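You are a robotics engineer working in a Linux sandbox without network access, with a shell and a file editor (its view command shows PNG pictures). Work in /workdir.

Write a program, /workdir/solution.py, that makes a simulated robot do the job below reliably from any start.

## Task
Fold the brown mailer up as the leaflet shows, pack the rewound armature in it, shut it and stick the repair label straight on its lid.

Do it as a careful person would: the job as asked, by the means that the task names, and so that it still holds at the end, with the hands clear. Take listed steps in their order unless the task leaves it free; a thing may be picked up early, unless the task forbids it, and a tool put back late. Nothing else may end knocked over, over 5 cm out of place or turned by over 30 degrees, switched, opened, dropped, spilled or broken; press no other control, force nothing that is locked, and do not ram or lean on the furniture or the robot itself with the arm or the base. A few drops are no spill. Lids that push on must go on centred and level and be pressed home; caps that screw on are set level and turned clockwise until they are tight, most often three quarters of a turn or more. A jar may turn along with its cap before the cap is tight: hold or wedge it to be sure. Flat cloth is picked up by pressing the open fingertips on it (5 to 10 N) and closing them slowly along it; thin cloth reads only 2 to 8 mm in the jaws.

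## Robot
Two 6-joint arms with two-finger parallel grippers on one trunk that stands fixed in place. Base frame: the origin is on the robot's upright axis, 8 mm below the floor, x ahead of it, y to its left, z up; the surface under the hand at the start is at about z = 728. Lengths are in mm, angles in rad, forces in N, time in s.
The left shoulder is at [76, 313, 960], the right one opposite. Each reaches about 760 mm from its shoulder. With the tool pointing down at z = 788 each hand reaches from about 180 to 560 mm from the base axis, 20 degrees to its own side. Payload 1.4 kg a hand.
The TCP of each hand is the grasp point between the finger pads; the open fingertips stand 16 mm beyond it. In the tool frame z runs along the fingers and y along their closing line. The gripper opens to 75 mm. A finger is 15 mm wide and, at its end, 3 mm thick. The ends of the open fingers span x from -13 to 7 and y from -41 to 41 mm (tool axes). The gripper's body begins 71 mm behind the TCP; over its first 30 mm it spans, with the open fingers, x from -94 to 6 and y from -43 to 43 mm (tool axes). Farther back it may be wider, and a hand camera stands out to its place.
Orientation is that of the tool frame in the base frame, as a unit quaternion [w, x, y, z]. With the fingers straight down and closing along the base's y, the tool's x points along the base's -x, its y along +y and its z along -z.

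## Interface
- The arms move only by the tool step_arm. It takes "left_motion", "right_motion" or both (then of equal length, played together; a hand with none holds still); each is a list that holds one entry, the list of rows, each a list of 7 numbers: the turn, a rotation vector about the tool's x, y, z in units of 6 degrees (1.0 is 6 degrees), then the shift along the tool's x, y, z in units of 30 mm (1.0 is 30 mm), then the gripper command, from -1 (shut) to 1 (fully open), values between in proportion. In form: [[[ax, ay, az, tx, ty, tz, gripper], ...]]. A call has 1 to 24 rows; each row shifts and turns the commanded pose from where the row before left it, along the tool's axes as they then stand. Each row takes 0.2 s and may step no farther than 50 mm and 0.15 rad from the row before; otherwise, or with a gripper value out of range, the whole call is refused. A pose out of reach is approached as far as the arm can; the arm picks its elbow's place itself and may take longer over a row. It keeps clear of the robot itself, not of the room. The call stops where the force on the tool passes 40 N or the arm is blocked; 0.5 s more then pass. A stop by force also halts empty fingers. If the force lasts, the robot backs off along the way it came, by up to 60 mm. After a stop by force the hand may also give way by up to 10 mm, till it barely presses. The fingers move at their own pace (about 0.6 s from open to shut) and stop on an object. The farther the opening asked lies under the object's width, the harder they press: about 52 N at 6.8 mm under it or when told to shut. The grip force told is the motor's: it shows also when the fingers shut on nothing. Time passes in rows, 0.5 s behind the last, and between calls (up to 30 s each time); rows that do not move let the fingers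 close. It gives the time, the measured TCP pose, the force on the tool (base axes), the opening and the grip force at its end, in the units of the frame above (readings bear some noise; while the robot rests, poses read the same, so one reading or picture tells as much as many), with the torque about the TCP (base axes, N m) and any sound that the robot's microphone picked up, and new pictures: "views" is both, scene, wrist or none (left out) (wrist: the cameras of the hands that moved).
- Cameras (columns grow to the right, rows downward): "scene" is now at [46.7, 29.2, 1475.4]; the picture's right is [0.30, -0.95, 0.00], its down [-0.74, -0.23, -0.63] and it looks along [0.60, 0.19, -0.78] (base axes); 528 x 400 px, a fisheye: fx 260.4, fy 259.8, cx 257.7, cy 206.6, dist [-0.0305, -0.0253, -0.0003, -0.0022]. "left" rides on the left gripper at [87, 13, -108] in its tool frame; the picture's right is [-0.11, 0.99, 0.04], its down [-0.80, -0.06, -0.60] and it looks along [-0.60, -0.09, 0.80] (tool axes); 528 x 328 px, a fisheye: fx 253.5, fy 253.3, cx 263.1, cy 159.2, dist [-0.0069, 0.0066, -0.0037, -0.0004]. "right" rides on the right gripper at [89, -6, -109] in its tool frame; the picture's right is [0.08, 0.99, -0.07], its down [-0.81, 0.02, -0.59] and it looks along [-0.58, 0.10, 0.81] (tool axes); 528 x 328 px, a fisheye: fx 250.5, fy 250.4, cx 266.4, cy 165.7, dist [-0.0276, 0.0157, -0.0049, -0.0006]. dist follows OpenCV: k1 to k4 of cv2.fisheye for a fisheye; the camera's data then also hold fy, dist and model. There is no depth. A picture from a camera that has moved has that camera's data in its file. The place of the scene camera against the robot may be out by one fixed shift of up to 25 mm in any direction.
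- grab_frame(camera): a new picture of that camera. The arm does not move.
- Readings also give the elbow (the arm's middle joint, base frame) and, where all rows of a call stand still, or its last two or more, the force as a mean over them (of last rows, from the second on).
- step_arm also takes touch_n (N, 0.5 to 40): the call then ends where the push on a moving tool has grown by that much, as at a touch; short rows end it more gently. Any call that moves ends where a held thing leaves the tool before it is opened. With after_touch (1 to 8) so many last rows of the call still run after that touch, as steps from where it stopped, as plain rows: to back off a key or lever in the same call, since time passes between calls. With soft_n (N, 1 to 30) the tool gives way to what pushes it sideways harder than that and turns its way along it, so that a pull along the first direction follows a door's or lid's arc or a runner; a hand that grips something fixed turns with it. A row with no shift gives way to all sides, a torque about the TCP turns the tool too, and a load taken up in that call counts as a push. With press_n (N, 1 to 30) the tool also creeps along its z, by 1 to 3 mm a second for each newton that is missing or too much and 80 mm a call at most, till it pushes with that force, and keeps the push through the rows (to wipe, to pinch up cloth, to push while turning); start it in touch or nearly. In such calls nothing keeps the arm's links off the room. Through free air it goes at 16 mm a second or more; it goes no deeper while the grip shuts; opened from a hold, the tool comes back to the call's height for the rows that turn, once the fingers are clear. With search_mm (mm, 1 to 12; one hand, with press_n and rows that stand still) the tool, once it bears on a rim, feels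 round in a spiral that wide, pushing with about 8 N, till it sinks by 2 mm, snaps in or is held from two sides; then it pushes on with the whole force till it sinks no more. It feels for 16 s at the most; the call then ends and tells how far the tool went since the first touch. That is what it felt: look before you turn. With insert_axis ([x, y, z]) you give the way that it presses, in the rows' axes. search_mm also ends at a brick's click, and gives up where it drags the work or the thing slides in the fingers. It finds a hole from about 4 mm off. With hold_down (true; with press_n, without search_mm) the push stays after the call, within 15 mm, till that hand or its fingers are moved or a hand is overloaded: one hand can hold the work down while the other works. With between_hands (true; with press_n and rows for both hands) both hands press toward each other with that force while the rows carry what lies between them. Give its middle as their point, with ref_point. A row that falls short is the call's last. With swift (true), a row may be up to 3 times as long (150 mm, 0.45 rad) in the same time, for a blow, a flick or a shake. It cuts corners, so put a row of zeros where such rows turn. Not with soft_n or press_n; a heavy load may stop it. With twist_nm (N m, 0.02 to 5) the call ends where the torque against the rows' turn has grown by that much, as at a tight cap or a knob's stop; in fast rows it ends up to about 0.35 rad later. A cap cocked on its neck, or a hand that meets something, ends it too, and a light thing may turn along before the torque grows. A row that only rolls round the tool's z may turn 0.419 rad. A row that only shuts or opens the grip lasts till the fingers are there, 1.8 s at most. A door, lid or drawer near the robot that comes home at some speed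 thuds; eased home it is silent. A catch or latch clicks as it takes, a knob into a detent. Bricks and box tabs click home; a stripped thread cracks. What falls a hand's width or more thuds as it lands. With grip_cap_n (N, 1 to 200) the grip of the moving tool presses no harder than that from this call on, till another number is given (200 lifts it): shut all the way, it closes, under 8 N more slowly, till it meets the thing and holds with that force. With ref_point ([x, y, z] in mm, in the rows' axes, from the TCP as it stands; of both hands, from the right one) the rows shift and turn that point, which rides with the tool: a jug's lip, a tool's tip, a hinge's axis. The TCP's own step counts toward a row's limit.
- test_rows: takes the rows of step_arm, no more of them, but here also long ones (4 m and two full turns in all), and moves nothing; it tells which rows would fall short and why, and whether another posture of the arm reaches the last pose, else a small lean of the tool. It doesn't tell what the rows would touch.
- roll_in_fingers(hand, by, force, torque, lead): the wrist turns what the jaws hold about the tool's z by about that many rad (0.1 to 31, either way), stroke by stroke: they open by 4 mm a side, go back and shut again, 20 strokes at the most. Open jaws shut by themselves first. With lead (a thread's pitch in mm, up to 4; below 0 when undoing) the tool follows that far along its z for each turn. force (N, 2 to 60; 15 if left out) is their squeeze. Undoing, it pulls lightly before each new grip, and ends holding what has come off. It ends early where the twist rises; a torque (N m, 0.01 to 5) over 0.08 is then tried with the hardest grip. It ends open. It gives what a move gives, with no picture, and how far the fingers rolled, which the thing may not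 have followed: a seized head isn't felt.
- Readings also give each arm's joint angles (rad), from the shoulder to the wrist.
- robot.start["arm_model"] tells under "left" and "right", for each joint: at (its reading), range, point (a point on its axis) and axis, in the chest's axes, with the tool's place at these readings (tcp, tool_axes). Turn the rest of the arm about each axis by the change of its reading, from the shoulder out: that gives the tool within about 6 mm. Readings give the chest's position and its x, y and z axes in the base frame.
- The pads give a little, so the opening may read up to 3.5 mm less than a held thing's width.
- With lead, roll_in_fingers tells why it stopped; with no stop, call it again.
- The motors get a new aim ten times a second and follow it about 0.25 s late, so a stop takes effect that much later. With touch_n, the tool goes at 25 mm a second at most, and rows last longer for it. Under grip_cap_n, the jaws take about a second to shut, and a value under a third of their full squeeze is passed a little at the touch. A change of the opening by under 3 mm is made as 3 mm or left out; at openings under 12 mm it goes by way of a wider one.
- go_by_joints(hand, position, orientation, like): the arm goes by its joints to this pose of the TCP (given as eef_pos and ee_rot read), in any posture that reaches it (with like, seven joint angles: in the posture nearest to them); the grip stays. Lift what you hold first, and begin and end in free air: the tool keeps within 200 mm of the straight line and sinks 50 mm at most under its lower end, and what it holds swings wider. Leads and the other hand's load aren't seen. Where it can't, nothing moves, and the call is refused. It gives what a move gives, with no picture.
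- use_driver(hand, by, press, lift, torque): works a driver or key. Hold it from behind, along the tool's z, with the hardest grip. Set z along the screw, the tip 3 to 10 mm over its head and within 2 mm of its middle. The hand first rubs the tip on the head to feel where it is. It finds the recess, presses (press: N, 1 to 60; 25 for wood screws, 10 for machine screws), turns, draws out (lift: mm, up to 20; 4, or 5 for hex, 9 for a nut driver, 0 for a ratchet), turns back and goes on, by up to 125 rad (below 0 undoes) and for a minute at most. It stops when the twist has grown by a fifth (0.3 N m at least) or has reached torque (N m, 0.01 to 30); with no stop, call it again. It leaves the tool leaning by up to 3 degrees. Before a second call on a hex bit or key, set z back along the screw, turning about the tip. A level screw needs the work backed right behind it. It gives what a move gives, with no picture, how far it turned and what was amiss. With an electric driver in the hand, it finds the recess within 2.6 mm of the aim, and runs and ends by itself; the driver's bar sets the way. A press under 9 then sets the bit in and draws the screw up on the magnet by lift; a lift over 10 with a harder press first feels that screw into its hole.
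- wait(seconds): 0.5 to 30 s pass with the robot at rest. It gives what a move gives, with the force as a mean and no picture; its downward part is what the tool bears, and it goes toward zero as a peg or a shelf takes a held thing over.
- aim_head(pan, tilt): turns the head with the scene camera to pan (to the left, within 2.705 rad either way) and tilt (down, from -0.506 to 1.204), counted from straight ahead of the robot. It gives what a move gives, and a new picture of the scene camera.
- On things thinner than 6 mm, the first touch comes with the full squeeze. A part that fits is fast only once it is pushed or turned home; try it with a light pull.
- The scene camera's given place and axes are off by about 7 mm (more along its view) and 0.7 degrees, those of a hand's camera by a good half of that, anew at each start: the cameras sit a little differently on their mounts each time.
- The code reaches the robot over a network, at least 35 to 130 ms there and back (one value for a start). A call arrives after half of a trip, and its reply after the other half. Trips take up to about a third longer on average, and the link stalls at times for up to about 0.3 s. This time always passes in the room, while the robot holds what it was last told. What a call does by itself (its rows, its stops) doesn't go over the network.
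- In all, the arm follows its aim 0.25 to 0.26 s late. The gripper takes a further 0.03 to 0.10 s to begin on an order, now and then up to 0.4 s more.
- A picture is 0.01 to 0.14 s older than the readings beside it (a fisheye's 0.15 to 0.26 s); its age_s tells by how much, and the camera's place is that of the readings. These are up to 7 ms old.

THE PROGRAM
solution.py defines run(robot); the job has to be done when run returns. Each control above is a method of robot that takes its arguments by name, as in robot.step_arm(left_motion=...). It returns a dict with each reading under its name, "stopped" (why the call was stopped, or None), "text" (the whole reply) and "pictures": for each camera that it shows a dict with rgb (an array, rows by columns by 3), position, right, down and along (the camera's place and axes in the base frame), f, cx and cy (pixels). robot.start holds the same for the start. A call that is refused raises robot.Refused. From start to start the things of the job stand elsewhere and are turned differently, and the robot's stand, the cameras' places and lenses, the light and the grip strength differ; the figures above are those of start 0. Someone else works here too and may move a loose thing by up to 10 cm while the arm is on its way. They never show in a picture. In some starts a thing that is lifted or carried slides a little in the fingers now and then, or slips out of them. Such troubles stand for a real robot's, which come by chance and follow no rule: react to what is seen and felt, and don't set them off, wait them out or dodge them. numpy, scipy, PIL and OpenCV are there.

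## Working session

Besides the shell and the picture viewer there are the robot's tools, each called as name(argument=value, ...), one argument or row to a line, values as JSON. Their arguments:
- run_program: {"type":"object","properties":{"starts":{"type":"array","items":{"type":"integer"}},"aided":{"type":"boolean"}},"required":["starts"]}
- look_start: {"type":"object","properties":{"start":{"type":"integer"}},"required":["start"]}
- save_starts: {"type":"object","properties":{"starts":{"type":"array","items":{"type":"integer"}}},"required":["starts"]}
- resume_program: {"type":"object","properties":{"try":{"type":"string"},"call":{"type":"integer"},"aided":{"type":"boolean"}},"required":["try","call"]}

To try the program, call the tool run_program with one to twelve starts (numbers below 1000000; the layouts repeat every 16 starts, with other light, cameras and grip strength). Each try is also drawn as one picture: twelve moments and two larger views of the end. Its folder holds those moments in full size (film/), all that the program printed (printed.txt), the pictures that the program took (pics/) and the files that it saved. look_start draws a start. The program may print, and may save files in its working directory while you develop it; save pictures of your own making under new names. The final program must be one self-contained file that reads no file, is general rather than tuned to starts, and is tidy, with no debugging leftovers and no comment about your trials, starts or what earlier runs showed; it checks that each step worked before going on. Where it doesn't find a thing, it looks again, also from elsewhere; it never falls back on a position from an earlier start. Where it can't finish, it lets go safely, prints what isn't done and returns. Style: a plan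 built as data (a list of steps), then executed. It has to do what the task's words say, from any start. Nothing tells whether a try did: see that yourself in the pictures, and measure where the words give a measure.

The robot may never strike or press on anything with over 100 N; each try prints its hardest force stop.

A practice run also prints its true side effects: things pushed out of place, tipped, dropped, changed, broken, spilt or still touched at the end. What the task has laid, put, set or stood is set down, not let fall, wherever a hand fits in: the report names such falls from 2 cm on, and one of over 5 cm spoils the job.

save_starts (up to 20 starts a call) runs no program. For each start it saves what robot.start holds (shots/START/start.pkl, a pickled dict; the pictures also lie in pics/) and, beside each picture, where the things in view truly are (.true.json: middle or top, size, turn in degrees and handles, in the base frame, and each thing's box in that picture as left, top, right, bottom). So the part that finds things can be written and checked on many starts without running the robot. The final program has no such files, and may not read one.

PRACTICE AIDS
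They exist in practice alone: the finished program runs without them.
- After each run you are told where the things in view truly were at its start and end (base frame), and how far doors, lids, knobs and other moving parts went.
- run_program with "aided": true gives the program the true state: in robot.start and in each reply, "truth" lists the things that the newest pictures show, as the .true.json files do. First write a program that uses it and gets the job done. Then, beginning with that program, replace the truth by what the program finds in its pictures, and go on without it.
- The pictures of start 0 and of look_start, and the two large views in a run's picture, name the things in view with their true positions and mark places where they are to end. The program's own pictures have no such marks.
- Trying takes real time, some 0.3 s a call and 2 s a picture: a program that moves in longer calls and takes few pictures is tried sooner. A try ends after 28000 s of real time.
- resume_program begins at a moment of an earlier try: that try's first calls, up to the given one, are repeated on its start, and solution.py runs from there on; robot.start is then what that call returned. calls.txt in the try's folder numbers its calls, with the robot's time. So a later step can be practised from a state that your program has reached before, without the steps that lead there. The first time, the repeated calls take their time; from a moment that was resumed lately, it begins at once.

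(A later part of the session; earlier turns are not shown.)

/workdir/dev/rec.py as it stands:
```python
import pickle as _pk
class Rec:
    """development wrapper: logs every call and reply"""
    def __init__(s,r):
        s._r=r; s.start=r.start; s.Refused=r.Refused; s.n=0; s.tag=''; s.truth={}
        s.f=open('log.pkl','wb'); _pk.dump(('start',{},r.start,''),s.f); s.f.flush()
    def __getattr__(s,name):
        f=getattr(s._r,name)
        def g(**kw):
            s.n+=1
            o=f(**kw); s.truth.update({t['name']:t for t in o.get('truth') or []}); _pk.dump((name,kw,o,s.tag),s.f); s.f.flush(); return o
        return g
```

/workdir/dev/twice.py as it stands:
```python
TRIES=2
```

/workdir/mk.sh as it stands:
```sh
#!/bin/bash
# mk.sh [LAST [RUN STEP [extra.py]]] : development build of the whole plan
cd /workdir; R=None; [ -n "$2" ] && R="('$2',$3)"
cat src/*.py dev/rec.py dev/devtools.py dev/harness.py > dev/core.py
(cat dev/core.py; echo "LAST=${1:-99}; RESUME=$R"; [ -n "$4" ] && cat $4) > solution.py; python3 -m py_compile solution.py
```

```bash
cd /workdir && cat src/z_plan.py src/g_job.py && cat dev/harness.py 2>/dev/null | head -120
```

```text
# ---------------------------------------------------------------- the plan

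# A step raises Trouble where its check fails. It is then tried again, beginning that many steps back.
Step = namedtuple("Step", "what action arguments back", defaults=((), 0))
TRIES = 3

PLAN = [
    Step("find the things", wake),
    Step("learn where the hands are", learn_roughly),
    Step("make room", clear_way),
    Step("lay the blank sideways", turn_sideways),
    Step("learn exactly where the hands and the blank are", learn_exactly),
    Step("raise the front wall", raise_front),
    Step("crease the front and back walls", crease_walls),
    Step("turn the mailer to face the robot", turn_to_face),
    Step("fold the left ears in", fold_ears, (LEFT,)),
    Step("fold the right ears in", fold_ears, (RIGHT,)),
    Step("roll the right side wall over its ears", roll_side, (RIGHT,)),
    Step("roll the left side wall over its ears", roll_side, (LEFT,)),
    Step("pack the armature", pack),
    Step("fold the lid's left wing", fold_wing, (LEFT,)),
    Step("fold the lid's right wing", fold_wing, (RIGHT,)),
    Step("fold the tuck flap", fold_tuck),
    Step("shut the lid", shut_lid),
    Step("take the label", take_label),
    Step("lay the label on the lid", lay_label, back=1),
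    Step("press the label on", press_label),
]


def perform(job, step):
    """Carry a step out; tells whether it worked."""
    try:
        step.action(job, *step.arguments)
    except (Trouble, job.robot.Refused) as trouble:
        print(f"{step.what}: {trouble}")
        job.let_go()
        return False
    return True


def run(robot):
    job, failures, k = Job(robot), [], 0
    while k < len(PLAN):
        if perform(job, PLAN[k]):
            k += 1
            continue
        failures.append(k)
        if failures.count(k) == TRIES:
            print("Not done:", "; ".join(step.what for step in PLAN[k:]))
            return
        k -= PLAN[k].back
    print("The armature is packed, and the mailer is shut and labelled.")
# ---------------------------------------------------------------- what the robot knows, and how it looks

NEAREST = 190.0                                      # nearer than this, the robot's plate hides the bench
CLEAR = 120.0                                        # above the bench, over all that lies or stands on it

# Places from which to search: the left hand's (the right one's is mirrored), and the head's pan and tilt.
LOOKOUTS = [((260, 440, 1000), 0.0, 1.05), ((290, 290, 1000), 0.0, 1.05), ((380, 440, 960), 0.0, 0.9)]

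# Heading, pitch and roll of the right hand (the left one's are mirrored), and its distance from the blank.
FEW_SHOTS = [(0, 0, 10, 170), (45, 30, 0, 150), (95, 15, -10, 130), (0, 10, 40, 150)]
MANY_SHOTS = [(0, 0, 0, 130), (0, -10, 20, 100), (-35, 0, 35, 130), (0, 0, 55, 170), (0, 25, 45, 160), (0, 30, 0, 110),
              (45, 45, 0, 140), (45, 0, 0, 95), (95, 10, -30, 115), (95, 25, 0, 105), (95, 55, 0, 165),
              (130, 20, -35, 130)]


def require(condition, complaint):
    if not condition:
        raise Trouble(complaint)


def reaching(arm, point, axes):
    """The axes for a hand at point, leant outward if that is far off and inward if it is near the plate."""
    out = (point - 240 * axes[:, 2] - arm.points[0]) * (1, 1, 0)
    return turn(np.cross(out, Z), max(0, norm(out) - 440) / 4.2) @ turn(Y, np.clip((260 - point[0]) / 3, 0, 25)) @ axes


class Job(Rig):
    """The robot and its knowledge of the things."""

    def __init__(self, robot):
        super().__init__(robot)
        self.level = robot.start["chest position"][2] - 240.0      # a guess until the hands' cameras have seen it
        self.head = Pose()                                         # from the scene camera's told pose to its true one
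        self.box = self.armature = self.label = self.bench = None
        self.sideways = self.facing = None                         # the two poses at which the mailer is worked
        self.label_held = None                                     # the hand's pose on the label that it holds
        self.label_laid = False
        self.folds = {}
        self.lid_bent = 0.0                                        # how far the lid's crease has been bent yet
        self.within_reach = (cells_near(self.left.points[0], 690) | cells_near(self.right.points[0], 690)) \
            & (GRID[..., 0] > NEAREST)

    def view(self, arm=None):
        """A new picture by that arm's camera, or else by the scene camera."""
        name = arm.name if arm else "scene"
        view = View(self.robot.grab_frame(camera=name)["pictures"][name])
        if arm:
            view.pose = mounted(arm.pose, arm.reading.inverse() * view.told, arm.errors["camera"])
            view.fingers = arm.fingers()
        else:
            view.pose = self.head * view.told
            view.links = self.left.links() + self.right.links()
        return view

    def raised(self, aim):
        return Aim(Pose(np.maximum(aim.pose.p, (-np.inf, -np.inf, self.level + CLEAR)), aim.pose.R), ZERO, aim.gap)

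    def travel(self, aims):
        """Take arms to their aims by a way that is clear of the things on the bench."""
        self.move({arm: [self.raised(arm.aim), self.raised(aim), aim] for arm, aim in aims.items()}, 220)

    def swing(self, arm, aim):
        """Rise, and go to an aim that is far round from the last one, with all joints turning evenly."""
        first, last, start = arm.aim_q, arm.solve_afresh(aim.pose)[0], self.raised(arm.aim)
        way = [Pose(start.pose.toward(aim.pose, share).p, arm.true_pose(first + share * (last - first)).R)
               for share in np.linspace(0.125, 0.875, 7)]
        self.move({arm: [start, *map(Aim, way), aim]}, 200)

    def touch_down(self, aims, force=2.5):
        """Lower arms onto the bench at their aims; gives for each how far above its aim it came to rest."""
        self.move({arm: aim._replace(force=-force * Z) for arm, aim in aims.items()}, 30)
        return {arm: float(np.clip(arm.pose.p[2] - aim.pose.p[2], -8, 8)) for arm, aim in aims.items()}

    def parked(self, arm):
        gap = 0 if arm is self.right and self.label_held else 75
        return Aim(Pose((330, arm.side * 330, self.level + 175), hand(-arm.side * 15)), gap=gap)

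    def park(self, *arms):
        self.travel({arm: self.parked(arm) for arm in arms})

    def let_go(self):
        """Ease off, open the fingers and draw both hands back; one may have to wait for the other."""
        for back in (80, 30, 0):
            for arm in self.arms:
                if norm(arm.pose.p - self.parked(arm).pose.p) < 20:
                    continue
                gap = min(75.0, arm.gap + 20) if arm.gap > 1 else 0.0
                with suppress(Trouble, self.robot.Refused):
                    self.move({arm: [Aim(arm.pose), Aim(arm.pose, gap=gap), Aim(arm.pose * Pose(-back * Z))]},
                              80, grip_cap_n=200)
                    self.swing(arm, self.parked(arm))

    def search(self, *looks):
        """A view from above that shows all these things, and their poses."""
        for (x, y, z), pan, tilt in LOOKOUTS:
            self.travel({arm: Aim(Pose((x, arm.side * y, z), hand(-arm.side * 30)), gap=75) for arm in self.arms})
            self.take(self.robot.aim_head(pan=pan, tilt=tilt))
            view = self.view()
            found = [spot(view, look, self.level, self.within_reach) for look in looks]
            note("search", [round(float(score), 2) for _, score in found])  # DEV
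            if all(score > look.least for (_, score), look in zip(found, looks)):
                return view, *(pose for pose, _ in found)
        raise Trouble("a thing was not found on the bench")

    def survey(self):
        """Find the flat blank, the armature, the label and the free room on the bench."""
        view, self.box, self.armature, self.label = self.search(BLANK_LOOK, ARMATURE_LOOK, LABEL_LOOK)
        self.box = fit_mailer([view], self.box, {}, {})[0]
        self.bench = Bench(view, self.box, self.armature, self.label)

    def find_blank(self):
        view = self.view()
        box, score = spot(view, BLANK_LOOK, self.level, cells_near(self.box.p, 250))
        require(score > 0.2, "the blank was lost from sight")
        self.box = fit_mailer([view], box, {}, {})[0]
        return view

    def look(self, arms, ranges):
        self.fit([self.view(arm) for arm in (None, *arms)], ranges)

    def fit(self, views, ranges):
        """Learn the mailer's pose, and the angles of the creases in ranges."""
        roughly = fit_mailer(views, self.box, self.folds, {}, reach=120)[0]
        start = roughly if moved_by(roughly, self.box) > 14 else self.box
        self.box, self.folds = fit_mailer(views, start, self.folds, ranges)
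        report(self, " look")  # DEV

    def calibrate(self, looks):
        """Look at the flat blank from several sides, to learn where it and the hands truly are."""
        self.find_blank()
        shots, before = [], self.box
        target = before((0, 20, 0))
        target[0] = np.clip(400, target[0] - 50, target[0] + 90)
        for arm in self.arms:
            for heading, pitch, roll, distance in looks:
                pose = Pose(target, hand(-arm.side * heading, pitch, -arm.side * roll)) * Pose(-distance * Z)
                self.move({arm: Aim(pose, gap=75)}, 200, pause=2)
                view = self.view(arm)
                box, score = spot(view, BLANK_LOOK, self.level, cells_near(before.p, 80), before.yaw + vec(-5, 0, 5))
                shot = Shot(arm, arm.q, arm.reading.inverse() * view.told, sight_blank(view, box))
                if shot.sighting.found > 0.15:
                    shots.append(shot)
            self.park(arm)
            require(sum(shot.arm is arm for shot in shots) > 0.6 * len(looks), "the blank was not seen well")
        view = self.find_blank()
        require(moved_by(before, self.box) < 6, "the blank was moved")
        box, errors, misfit = fit_errors(self.arms, shots, self.box)
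        note("calib", len(shots), misfit)  # DEV
        require(misfit < 4, "the views of the blank do not agree")
        self.head = box * sight_blank(view, self.box, (0.01, 0.01, 0.01, 12, 12, 12)).pose * view.told.inverse()
        self.box, self.level = box, box.p[2]
        for arm in self.arms:
            arm.set_errors(errors[arm])


def moved_by(a, b):
    """How far the ends of the mailer are apart in two poses."""
    return norm(a.p - b.p) + 2 * abs(wrap(a.yaw - b.yaw))


# development harness: runs PLAN[FIRST:LAST], logs truth against belief, saves the job's state after each step
import time as _time
def true_things(job,cams=('scene',)):
    job.robot.tag='dev'; T={}
    for c in cams:
        for t in job.robot.grab_frame(camera=c).get('truth',[]): T[t['name']]=t
    job.robot.tag=''; return T
FOLDNAME={'front wall':'front','back wall':'back','lid':'lid','tuck flap':'tuck'}
for s_,n_ in ((-1,'left'),(1,'right')):
    for a_,b_ in (('outer wall','outer'),('wall top','top'),('inner wall','inner'),('front ear','front ear'),('back ear','back ear'),('lid wing','wing')): FOLDNAME[n_+' '+a_]=(b_,s_)
def report(job,tag='',T=None):
    T=T or job.robot.truth; m=T.get('brown mailer'); o=[]
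    if m and job.box:
        true=flat_pose(*(vec(*m['centre'])-1.5*Z),m['yaw']) if job.folds.get('lid',0)<60 else true_box(T)
        if 'learn' in tag: o+=['frame',true.p-job.box.p]; job.dev=job.box*true.inverse()
        e=job.box.inverse()*getattr(job,'dev',Pose())*true; b=tuple(int(v) for v in(*true.p[:2],true.yaw))
        if ':' in tag: o+=[b]
        if max(*abs(e.p[:2]),abs(e.yaw))>1.5: o+=[f'err {e.p[0]:.0f},{e.p[1]:.0f},{e.yaw:.0f}']
        if m['tilt']>1: o+=[f"tilt {m['tilt']}"]
    for n,t in sorted(T.items()):
        if 'now' in t:
            k=SHORT[n[13:]]; b=job.folds.get(FOLDNAME[n[13:]],0)
            if abs(t['now']-_SEEN.get(k,0))>2.5 or 'look' in tag and abs(b-t['now'])>9: o.append(f"{k}={t['now']:.0f}"+(f"({b:.0f})" if abs(b-t['now'])>3 and 'look' in tag else '')); _SEEN[k]=t['now']
    if ':' in tag: note(*(f'UNR {k[0]}:{k[1]}{k[2]}{v}' for k,v in _UN.items()),f'#{job.robot.n}',tag,*o); print(); _UN.clear()
    else: note(tag,*o)
def peek(job,tag=''):
    true_things(job,('right','left','scene')); report(job,' .'+tag)
def label_report(job,seen=None):
    T={**job.robot.truth,**({} if seen else true_things(job,('left','scene')))}; t=T.get('repair label'); true=flat_pose(*t['centre'],t['yaw']+90); m=T['brown mailer lid']
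    if seen: e=seen.inverse()*job.dev*true; note('lab.err',e.p,wrap((job.dev*true).yaw-bearing(seen.R[:,1])+90),'tilt',t['tilt'])
    else:
        b=true_box(T); e=(b*LABEL_PLACE).inverse()*true; note('LAB',e.p,e.yaw,'tilt',t['tilt'],'z',np.array(t['foot_top_z'])-b.p[2],'lid',m['now'])
def feeder(job):
    T=true_things(job,('scene','right')); l=T.get('repair label',{}); note('feeder',T.get('label feeder',{}).get('centre'),l.get('centre'),l.get('tilt'))
def true_box(T):
    w=T['brown mailer front wall']; yaw=bearing(-vec(*w['axis'])); return flat_pose(*(w['pivot']+46.4*turn(Z,yaw)[:,1]-1.5*Z),yaw)
def save_state(job,k):
    r=job.robot; job.robot=None
    class P(pickle.Pickler):
        def persistent_id(s,o): return o.__name__ if isinstance(o,type) and globals().get(o.__name__) is o else None
    with open(f'state{k}.pkl','wb') as f: P(f).dump((job,r.n))
    job.robot=r
def load_state(path):
    class U(pickle.Unpickler):
        def persistent_load(s,n): return globals()[n]
    return U(open(path,'rb')).load()
def run(robot):
    robot=dev_start(robot); first=0
    if RESUME:
        import glob
        first=RESUME[1]; job,robot.n=load_state(sorted(glob.glob(f'/workdir/runs/{RESUME[0]}*/state{first}.pkl'),key=len)[0]); job.robot=robot; job.__dict__={**Job(robot).__dict__,**job.__dict__} if 'arm_model' in robot.start else {'lid_bent':0,'label_held':None,'label_laid':False,**job.__dict__}
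    else: job=Job(robot)
    _JOB[0]=job
    k=first; fails=[]
    while k<min(LAST,len(PLAN)):
        step=PLAN[k]
        try: ok=perform(job,step)
        except Exception as e:
            note('CRASH',repr(e),[(f.name,f.lineno) for f in traceback.extract_tb(e.__traceback__)[1:7]]); report(job,f'{k}:x'); break
        if not ok:
            fails.append(k)
            if fails.count(k)>=(TRIES if k>4 else 3): report(job,f'{k}:x'); break
            k-=step.back; continue
        report(job,f'{k}:{step.action.__name__}'); k+=1
        save_state(job,k)
    note('cpu',_time.process_time())
_row_to=Arm.row_to; _JOB=[None]
def _watch(arm,aim):
    job=_JOB[0]
    if job and job.bench and aim.pose.p[2]<job.level+90:
        r=job.bench.room_for([aim.pose])
        if r<12:
            f=[f for f in traceback.extract_stack() if f.name not in('_watch','move','travel','park','<listcomp>','<dictcomp>','push_against','settle','touch_down','swing')][-1]
            if f.name!='take_label': k=('NEAR '+f.name,'',arm.name[0]); _UN[k]=min(_UN.get(k,99),int(r))
    return _row_to(arm,aim)
Arm.row_to=_watch
```

```bash
cd /workdir && ./mk.sh 99 "" "" dev/twice.py && echo built
```

```text
built
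```

run_program(
  starts=[8,15,9,11],
  aided=true,
)

```text
start 8: the program ran to its end; ended at 911 s after 637 calls; force stops 1, the hardest at 40 N; side effects: none; picture: runs/107_start8/film.png
truly, at the start (base frame, mm): brown mailer middle [323.0, -43.0, 728.0], turned -96.0 degrees; rewound armature middle [318.0, 256.0, 745.0], turned -40.0 degrees; brown mailer inside top [327.0, -43.0, 730.0], turned -96.0 degrees; repair label middle [262.0, -366.0, 802.0], turned -106.0 degrees; brown mailer left outer wall middle [336.0, 85.0, 728.0], turned to -0.0 degrees (shut 90.0, open 0.0); brown mailer left wall top middle [339.0, 117.0, 728.0], turned to -0.0 degrees (shut 90.0, open 0.0); label feeder middle [310.0, -379.0, 764.0], turned -106.0 degrees; brown mailer left front ear middle [260.0, 79.0, 728.0], turned to -0.0 degrees (shut 90.0, open 0.0); brown mailer right inner wall middle [304.0, -235.0, 728.0], turned to -0.0 degrees (shut 90.0, open 0.0); brown mailer left inner wall middle [342.0, 149.0, 728.0], turned to -0.0 degrees (shut 90.0, open 0.0); brown mailer right wall top middle [307.0, -203.0, 728.0], turned to -0.0 degrees (shut 90.0, open 0.0); brown mailer left back ear middle [408.0, 64.0, 728.0], turned to 0.0 degrees (shut 90.0, open 0.0); brown mailer right back ear middle [386.0, -165.0, 728.0], turned to 0.0 degrees (shut 90.0, open 0.0); brown mailer right outer wall middle [310.0, -170.0, 728.0], turned to -0.0 degrees (shut 90.0, open 0.0); brown mailer front wall middle [248.0, -35.0, 728.0], turned to 0.0 degrees (shut 90.0, open 0.0); brown mailer right lid wing middle [462.0, -165.0, 728.0], turned to 0.0 degrees (shut 90.0, open 0.0)
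truly, at the end (base frame, mm): brown mailer middle [389.0, -8.0, 728.0], turned -60.0 degrees; repair label middle [401.0, -26.0, 787.0], turned -59.0 degrees; label feeder middle [311.0, -379.0, 764.0], turned -106.0 degrees; brown mailer right wall top middle [438.0, -90.0, 787.0], turned to 93.7 degrees (shut 90.0, open 0.0); brown mailer left wall top middle [341.0, 74.0, 787.0], turned to 93.9 degrees (shut 90.0, open 0.0); brown mailer left back ear middle [363.0, 87.0, 756.0], turned to 89.4 degrees (shut 90.0, open 0.0); brown mailer left outer wall middle [339.0, 77.0, 758.0], turned to 89.6 degrees (shut 90.0, open 0.0); brown mailer right outer wall middle [439.0, -93.0, 758.0], turned to 89.6 degrees (shut 90.0, open 0.0); brown mailer right inner wall middle [436.0, -87.0, 758.0], turned to 85.6 degrees (shut 90.0, open 0.0); brown mailer left inner wall middle [343.0, 71.0, 758.0], turned to 85.4 degrees (shut 90.0, open 0.0); brown mailer left lid wing middle [347.0, 67.0, 764.0], turned to 92.7 degrees (shut 90.0, open 0.0); brown mailer front wall middle [349.0, -32.0, 758.0], turned to 89.1 degrees (shut 90.0, open 0.0); brown mailer tuck flap middle [351.0, -30.0, 757.0], turned to 88.1 degrees (shut 90.0, open 0.0); brown mailer lid middle [390.0, -8.0, 785.0], turned to 91.5 degrees (shut 90.0, open 0.0); brown mailer back wall middle [429.0, 15.0, 758.0], turned to 91.3 degrees (shut 90.0, open 0.0); leaflet middle [685.0, -201.0, 860.0], turned -101.0 degrees
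truly, parts that move: brown mailer left outer wall turns from 90 (shut) to 0 (open) degrees: -0 at the start, -0 to 90.4 on the way, 89.6 at the end; brown mailer left wall top turns from 90 (shut) to 0 (open) degrees: -0 at the start, -1.5 to 98.8 on the way, 93.9 at the end; brown mailer left front ear turns from 90 (shut) to 0 (open) degrees: -0 at the start, -16.7 to 167.5 on the way, 89.4 at the end; brown mailer right inner wall turns from 90 (shut) to 0 (open) degrees: -0 at the start, -0 to 106.7 on the way, 85.6 at the end; brown mailer left inner wall turns from 90 (shut) to 0 (open) degrees: -0 at the start, -0.4 to 109.3 on the way, 85.4 at the end; brown mailer right wall top turns from 90 (shut) to 0 (open) degrees: -0 at the start, -0 to 96.6 on the way, 93.7 at the end; brown mailer left back ear turns from 90 (shut) to 0 (open) degrees: 0 at the start, -24.3 to 150.8 on the way, 89.4 at the end; brown mailer right back ear turns from 90 (shut) to 0 (open) degrees: 0 at the start, -24.3 to 151.6 on the way, 89.4 at the end

start 15: the program ran to its end; ended at 1030 s after 726 calls; force stops 0; side effects: none; picture: runs/107_start15/film.png
truly, at the start (base frame, mm): brown mailer middle [441.0, 135.0, 712.0], turned -78.0 degrees; rewound armature middle [536.0, 441.0, 728.0], turned 164.0 degrees; brown mailer inside top [445.0, 136.0, 713.0], turned -78.0 degrees; repair label middle [502.0, -206.0, 786.0], turned -64.0 degrees; brown mailer right front ear middle [392.0, 7.0, 712.0], turned to -0.0 degrees (shut 90.0, open 0.0); brown mailer front wall middle [367.0, 119.0, 712.0], turned to 0.0 degrees (shut 90.0, open 0.0); brown mailer right wall top middle [474.0, -23.0, 712.0], turned to -0.0 degrees (shut 90.0,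 open 0.0); brown mailer right outer wall middle [467.0, 9.0, 712.0], turned to -0.0 degrees (shut 90.0, open 0.0); brown mailer right inner wall middle [481.0, -54.0, 712.0], turned to -0.0 degrees (shut 90.0, open 0.0); brown mailer left inner wall middle [402.0, 323.0, 712.0], turned to -0.0 degrees (shut 90.0, open 0.0); label feeder middle [547.0, -184.0, 748.0], turned -64.0 degrees; brown mailer right back ear middle [538.0, 37.0, 712.0], turned to 0.0 degrees (shut 90.0, open 0.0); brown mailer left wall top middle [408.0, 292.0, 712.0], turned to -0.0 degrees (shut 90.0, open 0.0); brown mailer left front ear middle [345.0, 232.0, 712.0], turned to -0.0 degrees (shut 90.0, open 0.0); brown mailer left outer wall middle [415.0, 260.0, 712.0], turned to -0.0 degrees (shut 90.0, open 0.0); brown mailer back wall middle [516.0, 150.0, 712.0], turned to -0.0 degrees (shut 90.0, open 0.0)
truly, at the end (base frame, mm): brown mailer middle [403.0, 163.0, 712.0], turned -59.0 degrees; repair label middle [417.0, 143.0, 771.0], turned -59.0 degrees; brown mailer left wall top middle [354.0, 245.0, 770.0], turned to 93.9 degrees (shut 90.0, open 0.0); brown mailer left lid wing middle [360.0, 238.0, 747.0], turned to 92.0 degrees (shut 90.0, open 0.0); brown mailer left outer wall middle [352.0, 248.0, 741.0], turned to 89.6 degrees (shut 90.0, open 0.0); brown mailer left back ear middle [376.0, 258.0, 739.0], turned to 89.4 degrees (shut 90.0, open 0.0); brown mailer left inner wall middle [356.0, 241.0, 742.0], turned to 85.4 degrees (shut 90.0, open 0.0); brown mailer lid middle [403.0, 163.0, 769.0], turned to 91.5 degrees (shut 90.0, open 0.0); brown mailer back wall middle [442.0, 186.0, 741.0], turned to 91.3 degrees (shut 90.0, open 0.0); brown mailer front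 wall middle [362.0, 139.0, 741.0], turned to 89.1 degrees (shut 90.0, open 0.0); brown mailer right wall top middle [451.0, 81.0, 770.0], turned to 93.9 degrees (shut 90.0, open 0.0); label feeder middle [548.0, -184.0, 748.0], turned -64.0 degrees; brown mailer right inner wall middle [449.0, 84.0, 742.0], turned to 85.4 degrees (shut 90.0, open 0.0); brown mailer right outer wall middle [453.0, 78.0, 741.0], turned to 89.6 degrees (shut 90.0, open 0.0)
truly, parts that move: brown mailer right front ear turns from 90 (shut) to 0 (open) degrees: -0 at the start, -16.5 to 167.7 on the way, 89.4 at the end; brown mailer front wall turns from 90 (shut) to 0 (open) degrees: 0 at the start, 0 to 144 on the way, 89.1 at the end; brown mailer right wall top turns from 90 (shut) to 0 (open) degrees: -0 at the start, -0 to 97.4 on the way, 93.9 at the end; brown mailer right outer wall turns from 90 (shut) to 0 (open) degrees: -0 at the start, -0 to 90.4 on the way, 89.6 at the end; brown mailer right inner wall turns from 90 (shut) to 0 (open) degrees: -0 at the start, -0 to 109.9 on the way, 85.4 at the end; brown mailer left inner wall turns from 90 (shut) to 0 (open) degrees: -0 at the start, -0 to 111.8 on the way, 85.4 at the end; brown mailer right back ear turns from 90 (shut) to 0 (open) degrees: 0 at the start, -18 to 156.2 on the way, 89.4 at the end; brown mailer left wall top turns from 90 (shut) to 0 (open) degrees: -0 at the start, -0 to 98.6 on the way, 93.9 at the end

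start 9: the program ran to its end; ended at 925 s after 620 calls; force stops 0; side effects: none; picture: runs/107_start9/film.png
truly, at the start (base frame, mm): brown mailer middle [410.0, 242.0, 717.0], turned -143.0 degrees; rewound armature middle [445.0, 472.0, 734.0], turned -124.0 degrees; brown mailer inside top [412.0, 239.0, 719.0], turned -143.0 degrees; repair label middle [492.0, -316.0, 791.0], turned -62.0 degrees; label feeder middle [536.0, -292.0, 753.0], turned -62.0 degrees; brown mailer left front ear middle [458.0, 370.0, 717.0], turned to -0.0 degrees (shut 90.0, open 0.0); brown mailer front wall middle [365.0, 303.0, 717.0], turned to 0.0 degrees (shut 90.0, open 0.0); brown mailer right front ear middle [273.0, 233.0, 717.0], turned to -0.0 degrees (shut 90.0, open 0.0)
truly, at the end (base frame, mm): brown mailer middle [402.0, 108.0, 717.0], turned -58.0 degrees; repair label middle [416.0, 86.0, 776.0], turned -57.0 degrees; brown mailer left wall top middle [352.0, 189.0, 776.0], turned to 93.1 degrees (shut 90.0, open 0.0); brown mailer left outer wall middle [350.0, 192.0, 747.0], turned to 89.6 degrees (shut 90.0, open 0.0); brown mailer left lid wing middle [358.0, 182.0, 753.0], turned to 92.1 degrees (shut 90.0, open 0.0); brown mailer left inner wall middle [354.0, 186.0, 747.0], turned to 86.2 degrees (shut 90.0, open 0.0); label feeder middle [536.0, -294.0, 753.0], turned -61.0 degrees; brown mailer lid middle [403.0, 108.0, 774.0], turned to 91.5 degrees (shut 90.0, open 0.0); brown mailer back wall middle [441.0, 132.0, 747.0], turned to 91.3 degrees (shut 90.0, open 0.0); brown mailer tuck flap middle [365.0, 85.0, 746.0], turned to 88.1 degrees (shut 90.0, open 0.0); brown mailer front wall middle [363.0, 83.0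, 746.0], turned to 89.1 degrees (shut 90.0, open 0.0); brown mailer right wall top middle [453.0, 27.0, 776.0], turned to 94.0 degrees (shut 90.0, open 0.0); brown mailer right inner wall middle [451.0, 30.0, 747.0], turned to 85.3 degrees (shut 90.0, open 0.0); brown mailer right outer wall middle [455.0, 24.0, 747.0], turned to 89.6 degrees (shut 90.0, open 0.0)
truly, parts that move: brown mailer left front ear turns from 90 (shut) to 0 (open) degrees: -0 at the start, -21.1 to 171.9 on the way, 89.4 at the end; brown mailer front wall turns from 90 (shut) to 0 (open) degrees: 0 at the start, 0 to 145.7 on the way, 89.1 at the end; brown mailer right front ear turns from 90 (shut) to 0 (open) degrees: -0 at the start, -21.1 to 163.6 on the way, 89.4 at the end; brown mailer right outer wall turns from 90 (shut) to 0 (open) degrees: -0 at the start, -0 to 90.4 on the way, 89.6 at the end; brown mailer left outer wall turns from 90 (shut) to 0 (open) degrees: -0 at the start, -0 to 90.4 on the way, 89.6 at the end; brown mailer right wall top turns from 90 (shut) to 0 (open) degrees: -0 at the start, -0 to 98.5 on the way, 94 at the end; brown mailer left wall top turns from 90 (shut) to 0 (open) degrees: -0 at the start, -0.6 to 98.4 on the way, 93.1 at the end; brown mailer right inner wall turns from 90 (shut) to 0 (open) degrees: 0 at the start, 0 to 108.1 on the way, 85.3 at the end

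start 11: the program ran to its end; ended at 855 s after 577 calls; force stops 0; side effects: none; picture: runs/107_start11/film.png
truly, at the start (base frame, mm): brown mailer middle [415.0, 197.0, 724.0], turned -62.0 degrees; rewound armature middle [351.0, 507.0, 740.0], turned -169.0 degrees; brown mailer inside top [418.0, 199.0, 725.0], turned -62.0 degrees; repair label middle [581.0, -209.0, 798.0], turned -53.0 degrees; brown mailer left inner wall middle [324.0, 368.0, 724.0], turned to -0.0 degrees (shut 90.0, open 0.0); brown mailer left wall top middle [339.0, 339.0, 724.0], turned to -0.0 degrees (shut 90.0, open 0.0); brown mailer left outer wall middle [355.0, 310.0, 724.0], turned to -0.0 degrees (shut 90.0, open 0.0); brown mailer left front ear middle [295.0, 264.0, 724.0], turned to -0.0 degrees (shut 90.0, open 0.0); brown mailer left back ear middle [427.0, 334.0, 724.0], turned to 0.0 degrees (shut 90.0, open 0.0); label feeder middle [621.0, -179.0, 760.0], turned -53.0 degrees
truly, at the end (base frame, mm): brown mailer middle [393.0, 109.0, 724.0], turned -60.0 degrees; repair label middle [407.0, 89.0, 783.0], turned -60.0 degrees; brown mailer left wall top middle [346.0, 191.0, 783.0], turned to 91.2 degrees (shut 90.0, open 0.0); brown mailer left outer wall middle [344.0, 194.0, 754.0], turned to 89.5 degrees (shut 90.0, open 0.0); brown mailer left lid wing middle [352.0, 184.0, 760.0], turned to 93.1 degrees (shut 90.0, open 0.0); brown mailer left inner wall middle [348.0, 188.0, 754.0], turned to 88.1 degrees (shut 90.0, open 0.0); brown mailer lid middle [393.0, 109.0, 781.0], turned to 91.5 degrees (shut 90.0, open 0.0); brown mailer back wall middle [433.0, 131.0, 754.0], turned to 91.3 degrees (shut 90.0, open 0.0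); brown mailer front wall middle [352.0, 85.0, 753.0], turned to 89.1 degrees (shut 90.0, open 0.0); brown mailer right wall top middle [440.0, 26.0, 783.0], turned to 87.9 degrees (shut 90.0, open 0.0); brown mailer right inner wall middle [439.0, 29.0, 754.0], turned to 91.4 degrees (shut 90.0, open 0.0); brown mailer right outer wall middle [442.0, 23.0, 754.0], turned to 89.5 degrees (shut 90.0, open 0.0); label feeder middle [620.0, -180.0, 760.0], turned -52.0 degrees
truly, parts that move: brown mailer left inner wall turns from 90 (shut) to 0 (open) degrees: -0 at the start, -0.3 to 110.8 on the way, 88.1 at the end; brown mailer left wall top turns from 90 (shut) to 0 (open) degrees: -0 at the start, -0.9 to 98.6 on the way, 91.2 at the end; brown mailer left outer wall turns from 90 (shut) to 0 (open) degrees: -0 at the start, -1.7 to 90.4 on the way, 89.5 at the end; brown mailer left front ear turns from 90 (shut) to 0 (open) degrees: -0 at the start, -16.5 to 171.9 on the way, 89.4 at the end; brown mailer left back ear turns from 90 (shut) to 0 (open) degrees: 0 at the start, -23.2 to 144.8 on the way, 89.4 at the end; brown mailer left lid wing turns from 90 (shut) to 0 (open) degrees: 0 at the start, -0.7 to 172 on the way, 93.1 at the end; brown mailer front wall turns from 90 (shut) to 0 (open) degrees: 0 at the start, 0 to 144 on the way, 89.1 at the end; brown mailer back wall turns from 90 (shut) to 0 (open) degrees: -0 at the start, -0 to 146.1 on the way, 91.3 at the end
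```

```bash
cd /workdir && ./sum.sh
```

```text
== 107_start8 last 637:19 slides 4 FB 86/87 86/72 ears 100/89/102/90 draws 3 95/94 wings 93/92/41 lid 92/88 ARM [0.8 6.7 21.5 LAB [-0.6 -2.2 -0.5] 0.3   STOP (left hand): the force on the tool40, 'slide_blank')] 
== 107_start9 last 620:19 slides 5 FB 86/85 87/70 ears 102/87/97/90 draws 2 93/94 wings 92/93/42 lid 92/88 ARM [0.8 6.7 21.5 LAB [-1.3 -5.5 -0.5] 1.1   NEAR roll_side:r10
== 107_start11 last 577:19 slides 3 FB 85/87 86/71 ears 102/86/96/91 draws 2 91/88 wings 93/92/43 lid 92/88 ARM [-0.2 7.7 20.5 LAB [0.4 -4.3 -0.5] 0.1  
== 107_start15 last 726:19 slides 3 FB 85/85 86/66 ears 102/84/100/92 draws 6 95/94 wings 92/93/42 lid 91/88 ARM [7.6 9.1 20.5 LAB [0.6 -4.1 -0.5] 0.3   NEAR roll_side:r9 STOP (left hand): the held thing left t490, 'latch_side')] 
     look Rbe=92(108) |  .tilt err 2,-1,0 tilt 4 B=83 Lo=3 |  .scooped err -2,-0,0 B=90 Ri=9 Ro=29 Rt=10 |  .rolled err -4,11,6 Lw=-3 Rbe=89 Rfe=89 Ri=59 Ro=89 Rt=97 |  .open err -6,10,6 tilt 2 Ri=64 |  .drawn err -6,10,6 tilt 2 |  .open err -7,10,6 tilt 2 |  .drawn err -7,10,6 tilt 2 |  .open err -9,9,6 tilt 2 |  .drawn err -9,10,6 |  .open err -10,10,6 |  .drawn err -10,10,6 |  .top107 err -0,-14,2 B=85 Rbe=83 Ri=37 Ro=57 Rt=77 |  .top108 err -3,-17,1 lid=3 Ro=51 | False |  look B=78 Lo=1 Ri=37(90) Rt=58(90) | roll the right side wall over its ears: the side wall did not lock
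```

View /workdir/runs/107_start9/film.png

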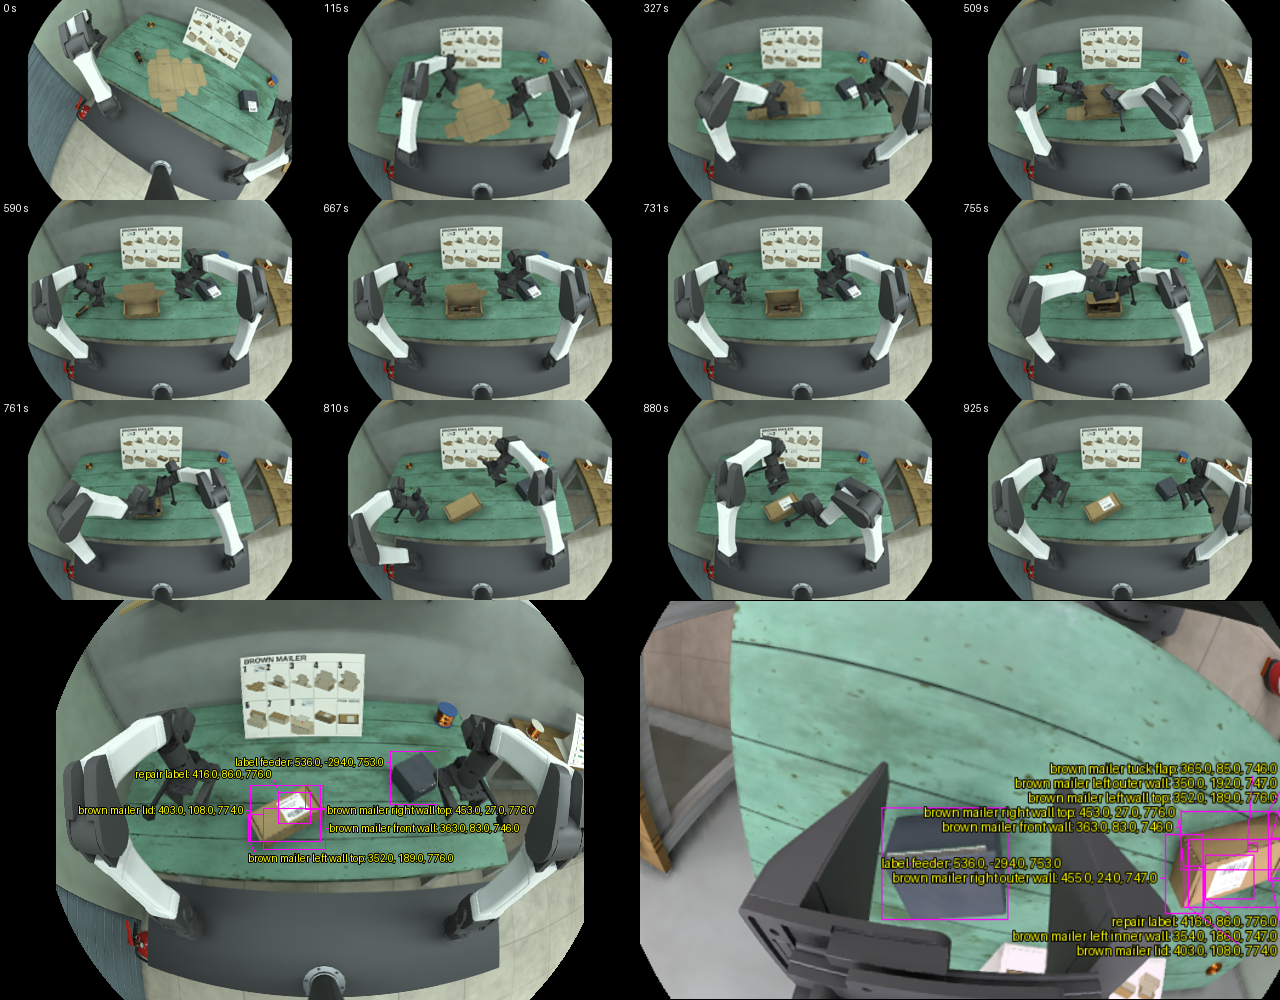

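```bash
cd /workdir && cat runs/107_start15/out.txt | cut -c1-1500; cat src/j_sides.py
```

```text
search [0.9, 0.87, 0.94] | #5 0:wake (441, 135, -78) err -8,17,-0 | 
calib 8 0.9 | #25 1:learn_roughly frame [10.3 -2.1 -5.6] (441, 135, -78) | 
search [0.92, 0.85, 0.95] | places [352. 75. 716.1] [395. 220. 716.1] | aside [370. 560. 716.1] 0.0 45.2 | armature [532. 440. 716.1] 170.0 0.83 | #38 2:clear_way (441, 135, -78) | 
431 138 -77 | 330 90 -75 | 346 56 -20 | 351 72 -14 | #64 3:turn_sideways (361, 70, -14) | 
calib 24 1.4 | #116 4:learn_exactly frame [7.8 -4.7 -3.9] (361, 70, -14) | 
 look err 2,-0,0 |  .free err 2,-0,0 tilt 4 B=4 | bench -0.9 [-0.5 -0.5 -1.3] | #146 5:raise_front (357, 70, -14) err -2,-1,1 B=23 F=48 | 
 .under err -2,-1,1 F=142 Lfe=-13 Rfe=-13 |  .both err -2,-1,1 B=135 Lfe=-16 Rfe=-16 |  .down err -2,-1,1 B=144 F=97 Lbe=-18 Lfe=-4 Rbe=-18 |  look err 2,-1,-0 B=85 F=85 Lbe=-7(0) Rbe=-7(0) Rfe=-4(0) | #171 6:crease_walls (355, 67, -14) err 2,-1,-0 | 
#180 7:turn_to_face (401, 212, -85) err 2,-4,-0 B=82 F=82 | 
 look |  .ear F=78 Lfe=172 |  .ear B=75 Lbe=142 Lfe=102 |  look F=86 Lbe=84(76) | UNR push_ear:1406l(9, 0, 'plate') #209 8:fold_ears (402, 212, -85) | 
 look err -2,-1,1 |  .ear err -2,-1,1 F=78 Rfe=168 |  .ear err -2,-1,1 B=66 Rbe=156 Rfe=100 |  look F=86 Rbe=92(108) | #238 9:fold_ears (403, 212, -85) | 
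 look Rbe=92(108) |  .tilt err 2,-1,0 tilt 4 B=83 Lo=3 |  .scooped err -2,-0,0 B=90 Ri=9 Ro=29 Rt=10 |  .rolled err -4,11,6 Lw=-3 Rbe=89 Rfe=89 Ri=59 Ro=89 Rt=97 |  .open err -6,10,6 tilt 2 Ri=64 |  .drawn err -6,10,6 tilt 2 |  .open err -7,10,6 tilt 2 |  .drawn err -7,10,6 tilt 2 |  .open err -9,9,6 tilt 2 |  .drawn err -9,10,6 |  .open err -10,10,6 |  .drawn err -10,10,6 |  .top107 err -0,-14,2 B=85 Rbe=83 Ri=37 Ro=57 Rt=77 |  .top108 err -3,-17,1 lid=3 Ro=51 | False |  look B=78 Lo=1 Ri=37(90) Rt=58(90) | roll the right side wall over its ears: the side wall did not lock
 look Ri=37(90) Rt=58(90) |  .tilt err 2,-0,0 tilt 3 B=82 Lw=-0 lid=0 |  .scooped B=90 Rbe=86 |  .rolled Rbe=90 Ri=78 Ro=88 Rt=82 |  .open Ri=106 Rt=74 |  .drawn err 2,1,1 F=88 Ri=100 Rt=80 |  .top96 err 2,1,1 Ri=84 Rt=95 |  .top84 err 2,1,1 | True |  look | UNR grip_back:1449l(18, 1, '4') UNR grip_back:1450l(15, 1, '4') UNR grip_back:1451l(13, 0, '4') UNR NEAR roll_side:r9 #417 10:roll_side (393, 210, -86) | 
 look |  .tilt err 2,2,1 tilt 6 |  .scooped err 4,2,0 Li=10 Lo=28 Lt=11 |  .rolled err 4,1,1 Lbe=90 Lfe=94 Li=58 Lo=90 Lt=99 | STOPPED row 2 (left hand): the held thing left the tool; the commanded pose is now [(1530, 'roll_side'), (1490, 'latch_side')] |  .open err 3,2,0 Lfe=89 Li=109 Lt=71 |  .drawn err 3,2,0 Li=100 Lt=81 |  .top91 err 3,2,0 Li=84 Lt=95 tuck=-3 | True |  look err -0,1,2 | #480 11:roll_side (399, 211, -85) err -0,1,2 | 
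 look |  look | packed [-1. -1. -1.] | armature [372. 564. 714.4] -180.0 0.84 | nudged [24.6 8.7 33. ] | down [5.4 8.5 21.3] |  look | packed [-0.8 0.6 -0.4] | ARM [7.6 9.1 20.5] 178.9 0 | #511 12:pack (398, 198, -85) | 
 look |  look Lw=92 tuck=0 | #531 13:fold_wing (398, 198, -84) | 
 look |  look Rw=93(100) | #548 14:fold_wing (396, 198, -85) | 
 look err -0,2,1 |  .tuck err -0,17,-1 lid=4 tuck=76 |  look tuck=42 | UNR fold_tuck:1734l(11, 1, '6') #567 15:fold_tuck (410, 200, -87) | 
 look |  .-2,-2 lid=7 tuck=55 |  .-1,0 err -1,-2,1 tuck=70 |  .2,2 err -1,-2,1 tuck=88 |  .1,0 err -1,-2,1 tuck=110 |  .-0,0 err -1,-2,1 tuck=125 |  .2,-1 err -1,-2,1 lid=11 |  .1,1 err -1,-2,1 lid=18 |  .0,1 err -1,-2,1 lid=27 |  .0,-1 err -1,-2,1 lid=36 |  .-1,-1 err -1,-2,1 lid=43 tuck=128 |  .-1,-2 err -1,-2,1 lid=52 |  .2,1 lid=65 tuck=125 |  .pressed err -1,-2,1 lid=92 tuck=88 |  look | #634 16:shut_lid (409, 199, -87) | 
label [499. -203. 791.7] 26.3 0.88 1.00 | lab.err [1.3 3.7 -1.8] 0.6 tilt 0 | pinch [23, 26, 27, 24, 11, -90, 18, 27, 10, -2] | 50 [395. 170. 714.4] -60.0 |  look err -1,-3,0 tuck=89(78) | label [498. -201.9 790.7] 26.4 0.89 1.00 | lab.err [1.7 2.4 -0.8] 0.5 tilt 0 | peel [2. -26.4 43.8] 0.0 | behind 0.1 | feeder [548.0, -184.0, 748.0] [524.0, -201.0, 863.0] 55 | #663 17:take_label (403, 164, -59) err -1,-3,0 | 
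 look tuck=89(78) | in hand [1.8 -4.5 -5.5] [-2.7 18.7 -2.1] 0.6 | lab.err [-0.1 -1.1 -1.4] 0.1 tilt 39 | in hand [-1.2 3. 2.1] [0.5 1.1 -0.5] 0.8 | lab.err [0.3 -1.7 -2.3] 1.2 tilt 39 | in hand [0.2 0.9 0.6] [-0.1 0.4 -0.1] 0.8 | lab.err [-0.6 -2.3 -3.1] 0.4 tilt 39 | LAB [0.6 -4.1 6.5] 0.3 tilt 2 z [60.5 74.5] lid 90.9 | LAB [0.6 -4.1 4.5] 0.3 tilt 2 z [58.5 72.5] lid 91.5 | #707 18:lay_label (402, 162, -59) err -0,-3,1 | 
stuck [-1.1 -1.7 1.8] 1.3 1.0 | LAB [0.6 -4.1 -0.5] 0.3 tilt 3 z [57.5 62.5] lid 91.5 | #726 19:press_label (402, 162, -59) err -0,-3,1 | 
cpu 116.5 | 
# ---------------------------------------------------------------- the ears and side walls

def ends(job, side):
    return End(job, side), End(job, -side)


def waiting(end):
    """Beside the mailer, clear of it and with a view of it."""
    return end.at((195, 10, 150), hand(180, 35), gap=75)


def stand_by(job):
    job.move({end.arm: waiting(end) for end in ends(job, RIGHT)}, 200)


def inspect(job, ranges):
    stand_by(job)
    job.look(job.arms, ranges)


def make_ready(job, ranges):
    """Look at the open mailer, and slide it back to its place if it has strayed."""
    inspect(job, ranges)
    if moved_by(job.box, job.facing) > 50:
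        slide_mailer(job, job.facing)
        inspect(job, ranges)


ON_FLOOR = hand(180, 35, -10)


def hold_floor(job, end):
    job.move({end.arm: end.at((100, -15, 100), ON_FLOOR, gap=0)})
    press_down(job, end.arm, end.at, 15, 0, ON_FLOOR, 16)


def leave_floor(job, end):
    job.move({end.arm: [end.at((15, 0, 4), ON_FLOOR), end.at((20, -8, 95), ON_FLOOR), waiting(end)._replace(gap=0)]})


def push_ear(job, end, wall):
    """The shut fingertips sweep an ear round, low down so that its wall stays up."""
    back, height = (1 if wall == "back" else -1), 14.0
    axes = hand(90, 20 + 5 * back, 48)
    crease = vec(EAR_X, back * (BACK_Y + height * cos(job.folds[wall])), height)

    def behind(angle, moment, radius=31.0):
        swing = turn(Z, -back * angle)
        return end.at(crease + swing @ vec(radius, 7 * back, 0), axes, swing @ Y * -back * moment / radius, 0)

    way = [(175, 20 * back, 85), (158, 62 * back + 10, 28)]
    job.move({end.arm: [*(end.at(point, axes, gap=0) for point in way), behind(-30, 0, 58)]})
    job.move({end.arm: [behind(*stage) for stage in ((-45, 0), (-20, 0), (10, 50), (25, 60), (45, 30), (70, 40),
                                                     (95, 55), (120, 68), (135, 75), (150, 85))]}, 70)
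    job.robot.wait(seconds=7)
    peek(job, "ear")  # DEV
    job.move({end.arm: [*(behind(*stage) for stage in ((130, 40), (110, 20), (90, 0), (70, 0))),
                        end.at((135, 0, 25), axes), end.at((160, -10, 90), axes)]}, 100)


def straighten_front(job, end):
    """Pushing on its ears leaves the front wall leaning out; a nudge sets it up again."""
    def outside(angle, x=65.0, z=42.0, force=0.0):
        frame = swung("front", angle - 90)
        return end.at(frame((x, FRONT_Y - 6, z)), frame.R @ hand(180, 40), force * Y, 0)

    job.move({end.arm: [outside(80, 120, 92), outside(58, z=67), outside(58)]})
    job.move({end.arm: outside(95, force=2.5)}, 80)
    job.move({end.arm: [outside(75), outside(80, 120, 92), waiting(end)]})


def fold_ears(job, side):
    near, far = ends(job, side)
    ears = {("front ear", side): (-15, 120), ("back ear", side): (-15, 120)}
    make_ready(job, {**STANDING, **ears})
    hold_floor(job, far)
    for wall in ("front", "back"):
        if job.folds[wall + " ear", side] < 40:
            push_ear(job, near, wall)
    straighten_front(job, near)
    leave_floor(job, far)
    job.folds.update(dict.fromkeys(ears, 90))
    inspect(job, {**STANDING, **ears})
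    require(all(job.folds[ear] > 40 for ear in ears), "an ear did not stay in")


def holding_back(end, angle=91.0, force=ZERO, gap=0.0, off=0.0, tilt=Pose()):
    """A hand's aim on the foot of the lid, with the back wall at that angle."""
    pose = tilt * swung("back", angle - 90) * Pose((68, BACK_Y, 80), hand(180, 52)) * Pose(-off * Z)
    return end.at(pose.p, pose.R, force, gap)


def grip_back(job, end):
    angle = job.folds["back"]
    job.move({end.arm: [holding_back(end, angle, gap=55, off=off) for off in (125, 100)]})
    job.settle(end.arm, within=1.5)
    job.move({end.arm: holding_back(end, angle, gap=55)}, 100)
    job.grip(end.arm, 40)
    require(holds_card(end.arm), "the lid was missed")
    job.move({end.arm: [holding_back(end, (angle + 91) / 2, -3 * Z), holding_back(end, force=vec(0, -1, -10))]}, 80)


def release_back(job, end):
    job.move({end.arm: holding_back(end, 88)})
    job.move({end.arm: holding_back(end, 86, gap=45)}, grip_cap_n=200)
    job.move({end.arm: holding_back(end, 86, gap=45, off=115)})


def rolling(end, outer, curl, radius, roll, gap, force, inward=0.0):
    """The inner finger's aim on the inner wall, radius from its crease, with the outer wall at that angle and the
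    rest curled by that much. Without a gap, the other finger stays just outside the outer wall."""
    frame = panel_poses({("outer", RIGHT): outer, ("top", RIGHT): curl / 2, ("inner", RIGHT): curl / 2})["inner", RIGHT]
    point = frame((INNER_X + radius, 0, np.interp(curl, (0, 90), (-3, 0))))
    axes = hand(90, np.interp(outer, (30, 80), (5, 32)), roll)
    gap = (100.5 - point[0]) / cos(roll) if gap is None else gap
    push = frame.R @ Z * force * (Z if curl > 100 else 1) - inward * X
    return end.at(point - axes[:, 1] * gap / 2, axes, push, gap)


# The finger starts close to the inner wall's crease, so that the crease before it gives way first.
ROLL = [(35, 10, 47, 33, 0, 0.5), (50, 8, 42, 35, 0, 0.6), (65, 8, 34, 38, 20, 0.7), (78, 8, 24, 41, 50, 0.9),
        (90, 10, 17, 41, 60, 2), (90, 30, 17, 41, 60, 6), (90, 50, 19, 41, 50, 4), (90, 70, 23, 41, None, 3),
        (90, 92, 30, 32, None, 2.5), (90, 112, 40, 22, None, 2.5), (90, 135, 45, 15, None, 2.5),
        (90, 158, 48, 4, None, 2.5)]


def latch_side(job, near, far):
    """Squeeze the rolled wall, draw its inner half down until the tab clicks into its slot, and press it home."""
    arm, holder, astride, on_top = near.arm, far.arm, hand(90, 32, -2), hand(90, 25)

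    def around(x, z, gap, force=ZERO):
        return near.at((x, 0, z), astride, force, gap)

    job.heard = ""
    for push in (6, 7, 8, 8):
        job.move({arm: around(93, 19, 22, -2 * Z)}, 100)
        job.grip(arm, 20)
        job.move({arm: around(96, 20, 0, push * X), holder: holding_back(far, force=vec(0.8 * push, -1, -12))}, 100)
        job.move({arm: around(98, 20, 16, push * X)}, 100, grip_cap_n=200)
        peek(job, "open")  # DEV
        job.move({arm: around(98, 10, 16, vec(push, 0, -1 - push))}, 30)
        peek(job, "drawn")  # DEV
        job.move({arm: [around(96, 12, 16), around(95, 14, 26)], holder: holding_back(far, force=vec(0, -1, -8))}, 100)
        if "click" in job.heard:
            break
    job.move({arm: around(95, 75, 30)}, 100)
    job.move({arm: near.at((92, -8, 78), on_top)})
    for x in (91.5, 88):                                         # the fingertips may slide off the wall's sloping top
        job.move({arm: near.at((x, -8, 75), on_top, gap=0)})
        job.settle(arm, within=1.5)
        job.move({arm: [near.at((x, -8, 63), on_top, -14 * Z), near.at((x, -8, 66), on_top)]}, 50)
        peek(job, f"top{near.tips()[0]:.0f}")  # DEV
        if near.tips()[0] < 94:
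            break
    job.move({arm: Aim(arm.aim.pose * Pose(-40 * Z))})


def roll_side(job, side):
    near, far = ends(job, side)
    arm, holder, scooping = near.arm, far.arm, hand(90, 5, 30)
    make_ready(job, STANDING)
    grip_back(job, far)
    tilt = Pose(5 * Z) * hinge((OUTER_X, 0, 0), Y, 3) * hinge((0, BACK_Y, 0), X, -8)
    job.move({holder: holding_back(far, tilt=tilt), arm: near.at((240, -5, 90), scooping, gap=0)})
    peek(job, "tilt")  # DEV
    job.move({arm: near.at((240, -5, 15), scooping)}, 100)
    job.move({arm: [near.at((x, -5, 3), scooping) for x in (238, 215)]}, 40)
    job.move({arm: [rolling(near, outer, curl, 50, 33, 0, 1, 1.5) for outer, curl in ((8, 8), (15, 14), (25, 16))],
              holder: [holding_back(far, force=-6 * Z), holding_back(far, force=vec(-1, -1, -12))]}, 70)
    peek(job, "scooped")  # DEV
    push_against(job, arm, [rolling(near, *stage) for stage in ROLL],
                 holder, holding_back(far, force=vec(0, -1, -12)), 0.7, 70)
    peek(job, "rolled")  # DEV
    job.robot.wait(seconds=6)
    job.heard = ""
    latch_side(job, near, far)
    note("click" in job.heard)  # DEV
    release_back(job, far)
    job.folds.update({(part, side): 90 for part in ("outer", "top", "inner", "front ear", "back ear")})
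    inspect(job, {**STANDING, ("outer", side): (20, 95)})
    require(job.folds["outer", side] > 80, "the side wall did not lock")
```

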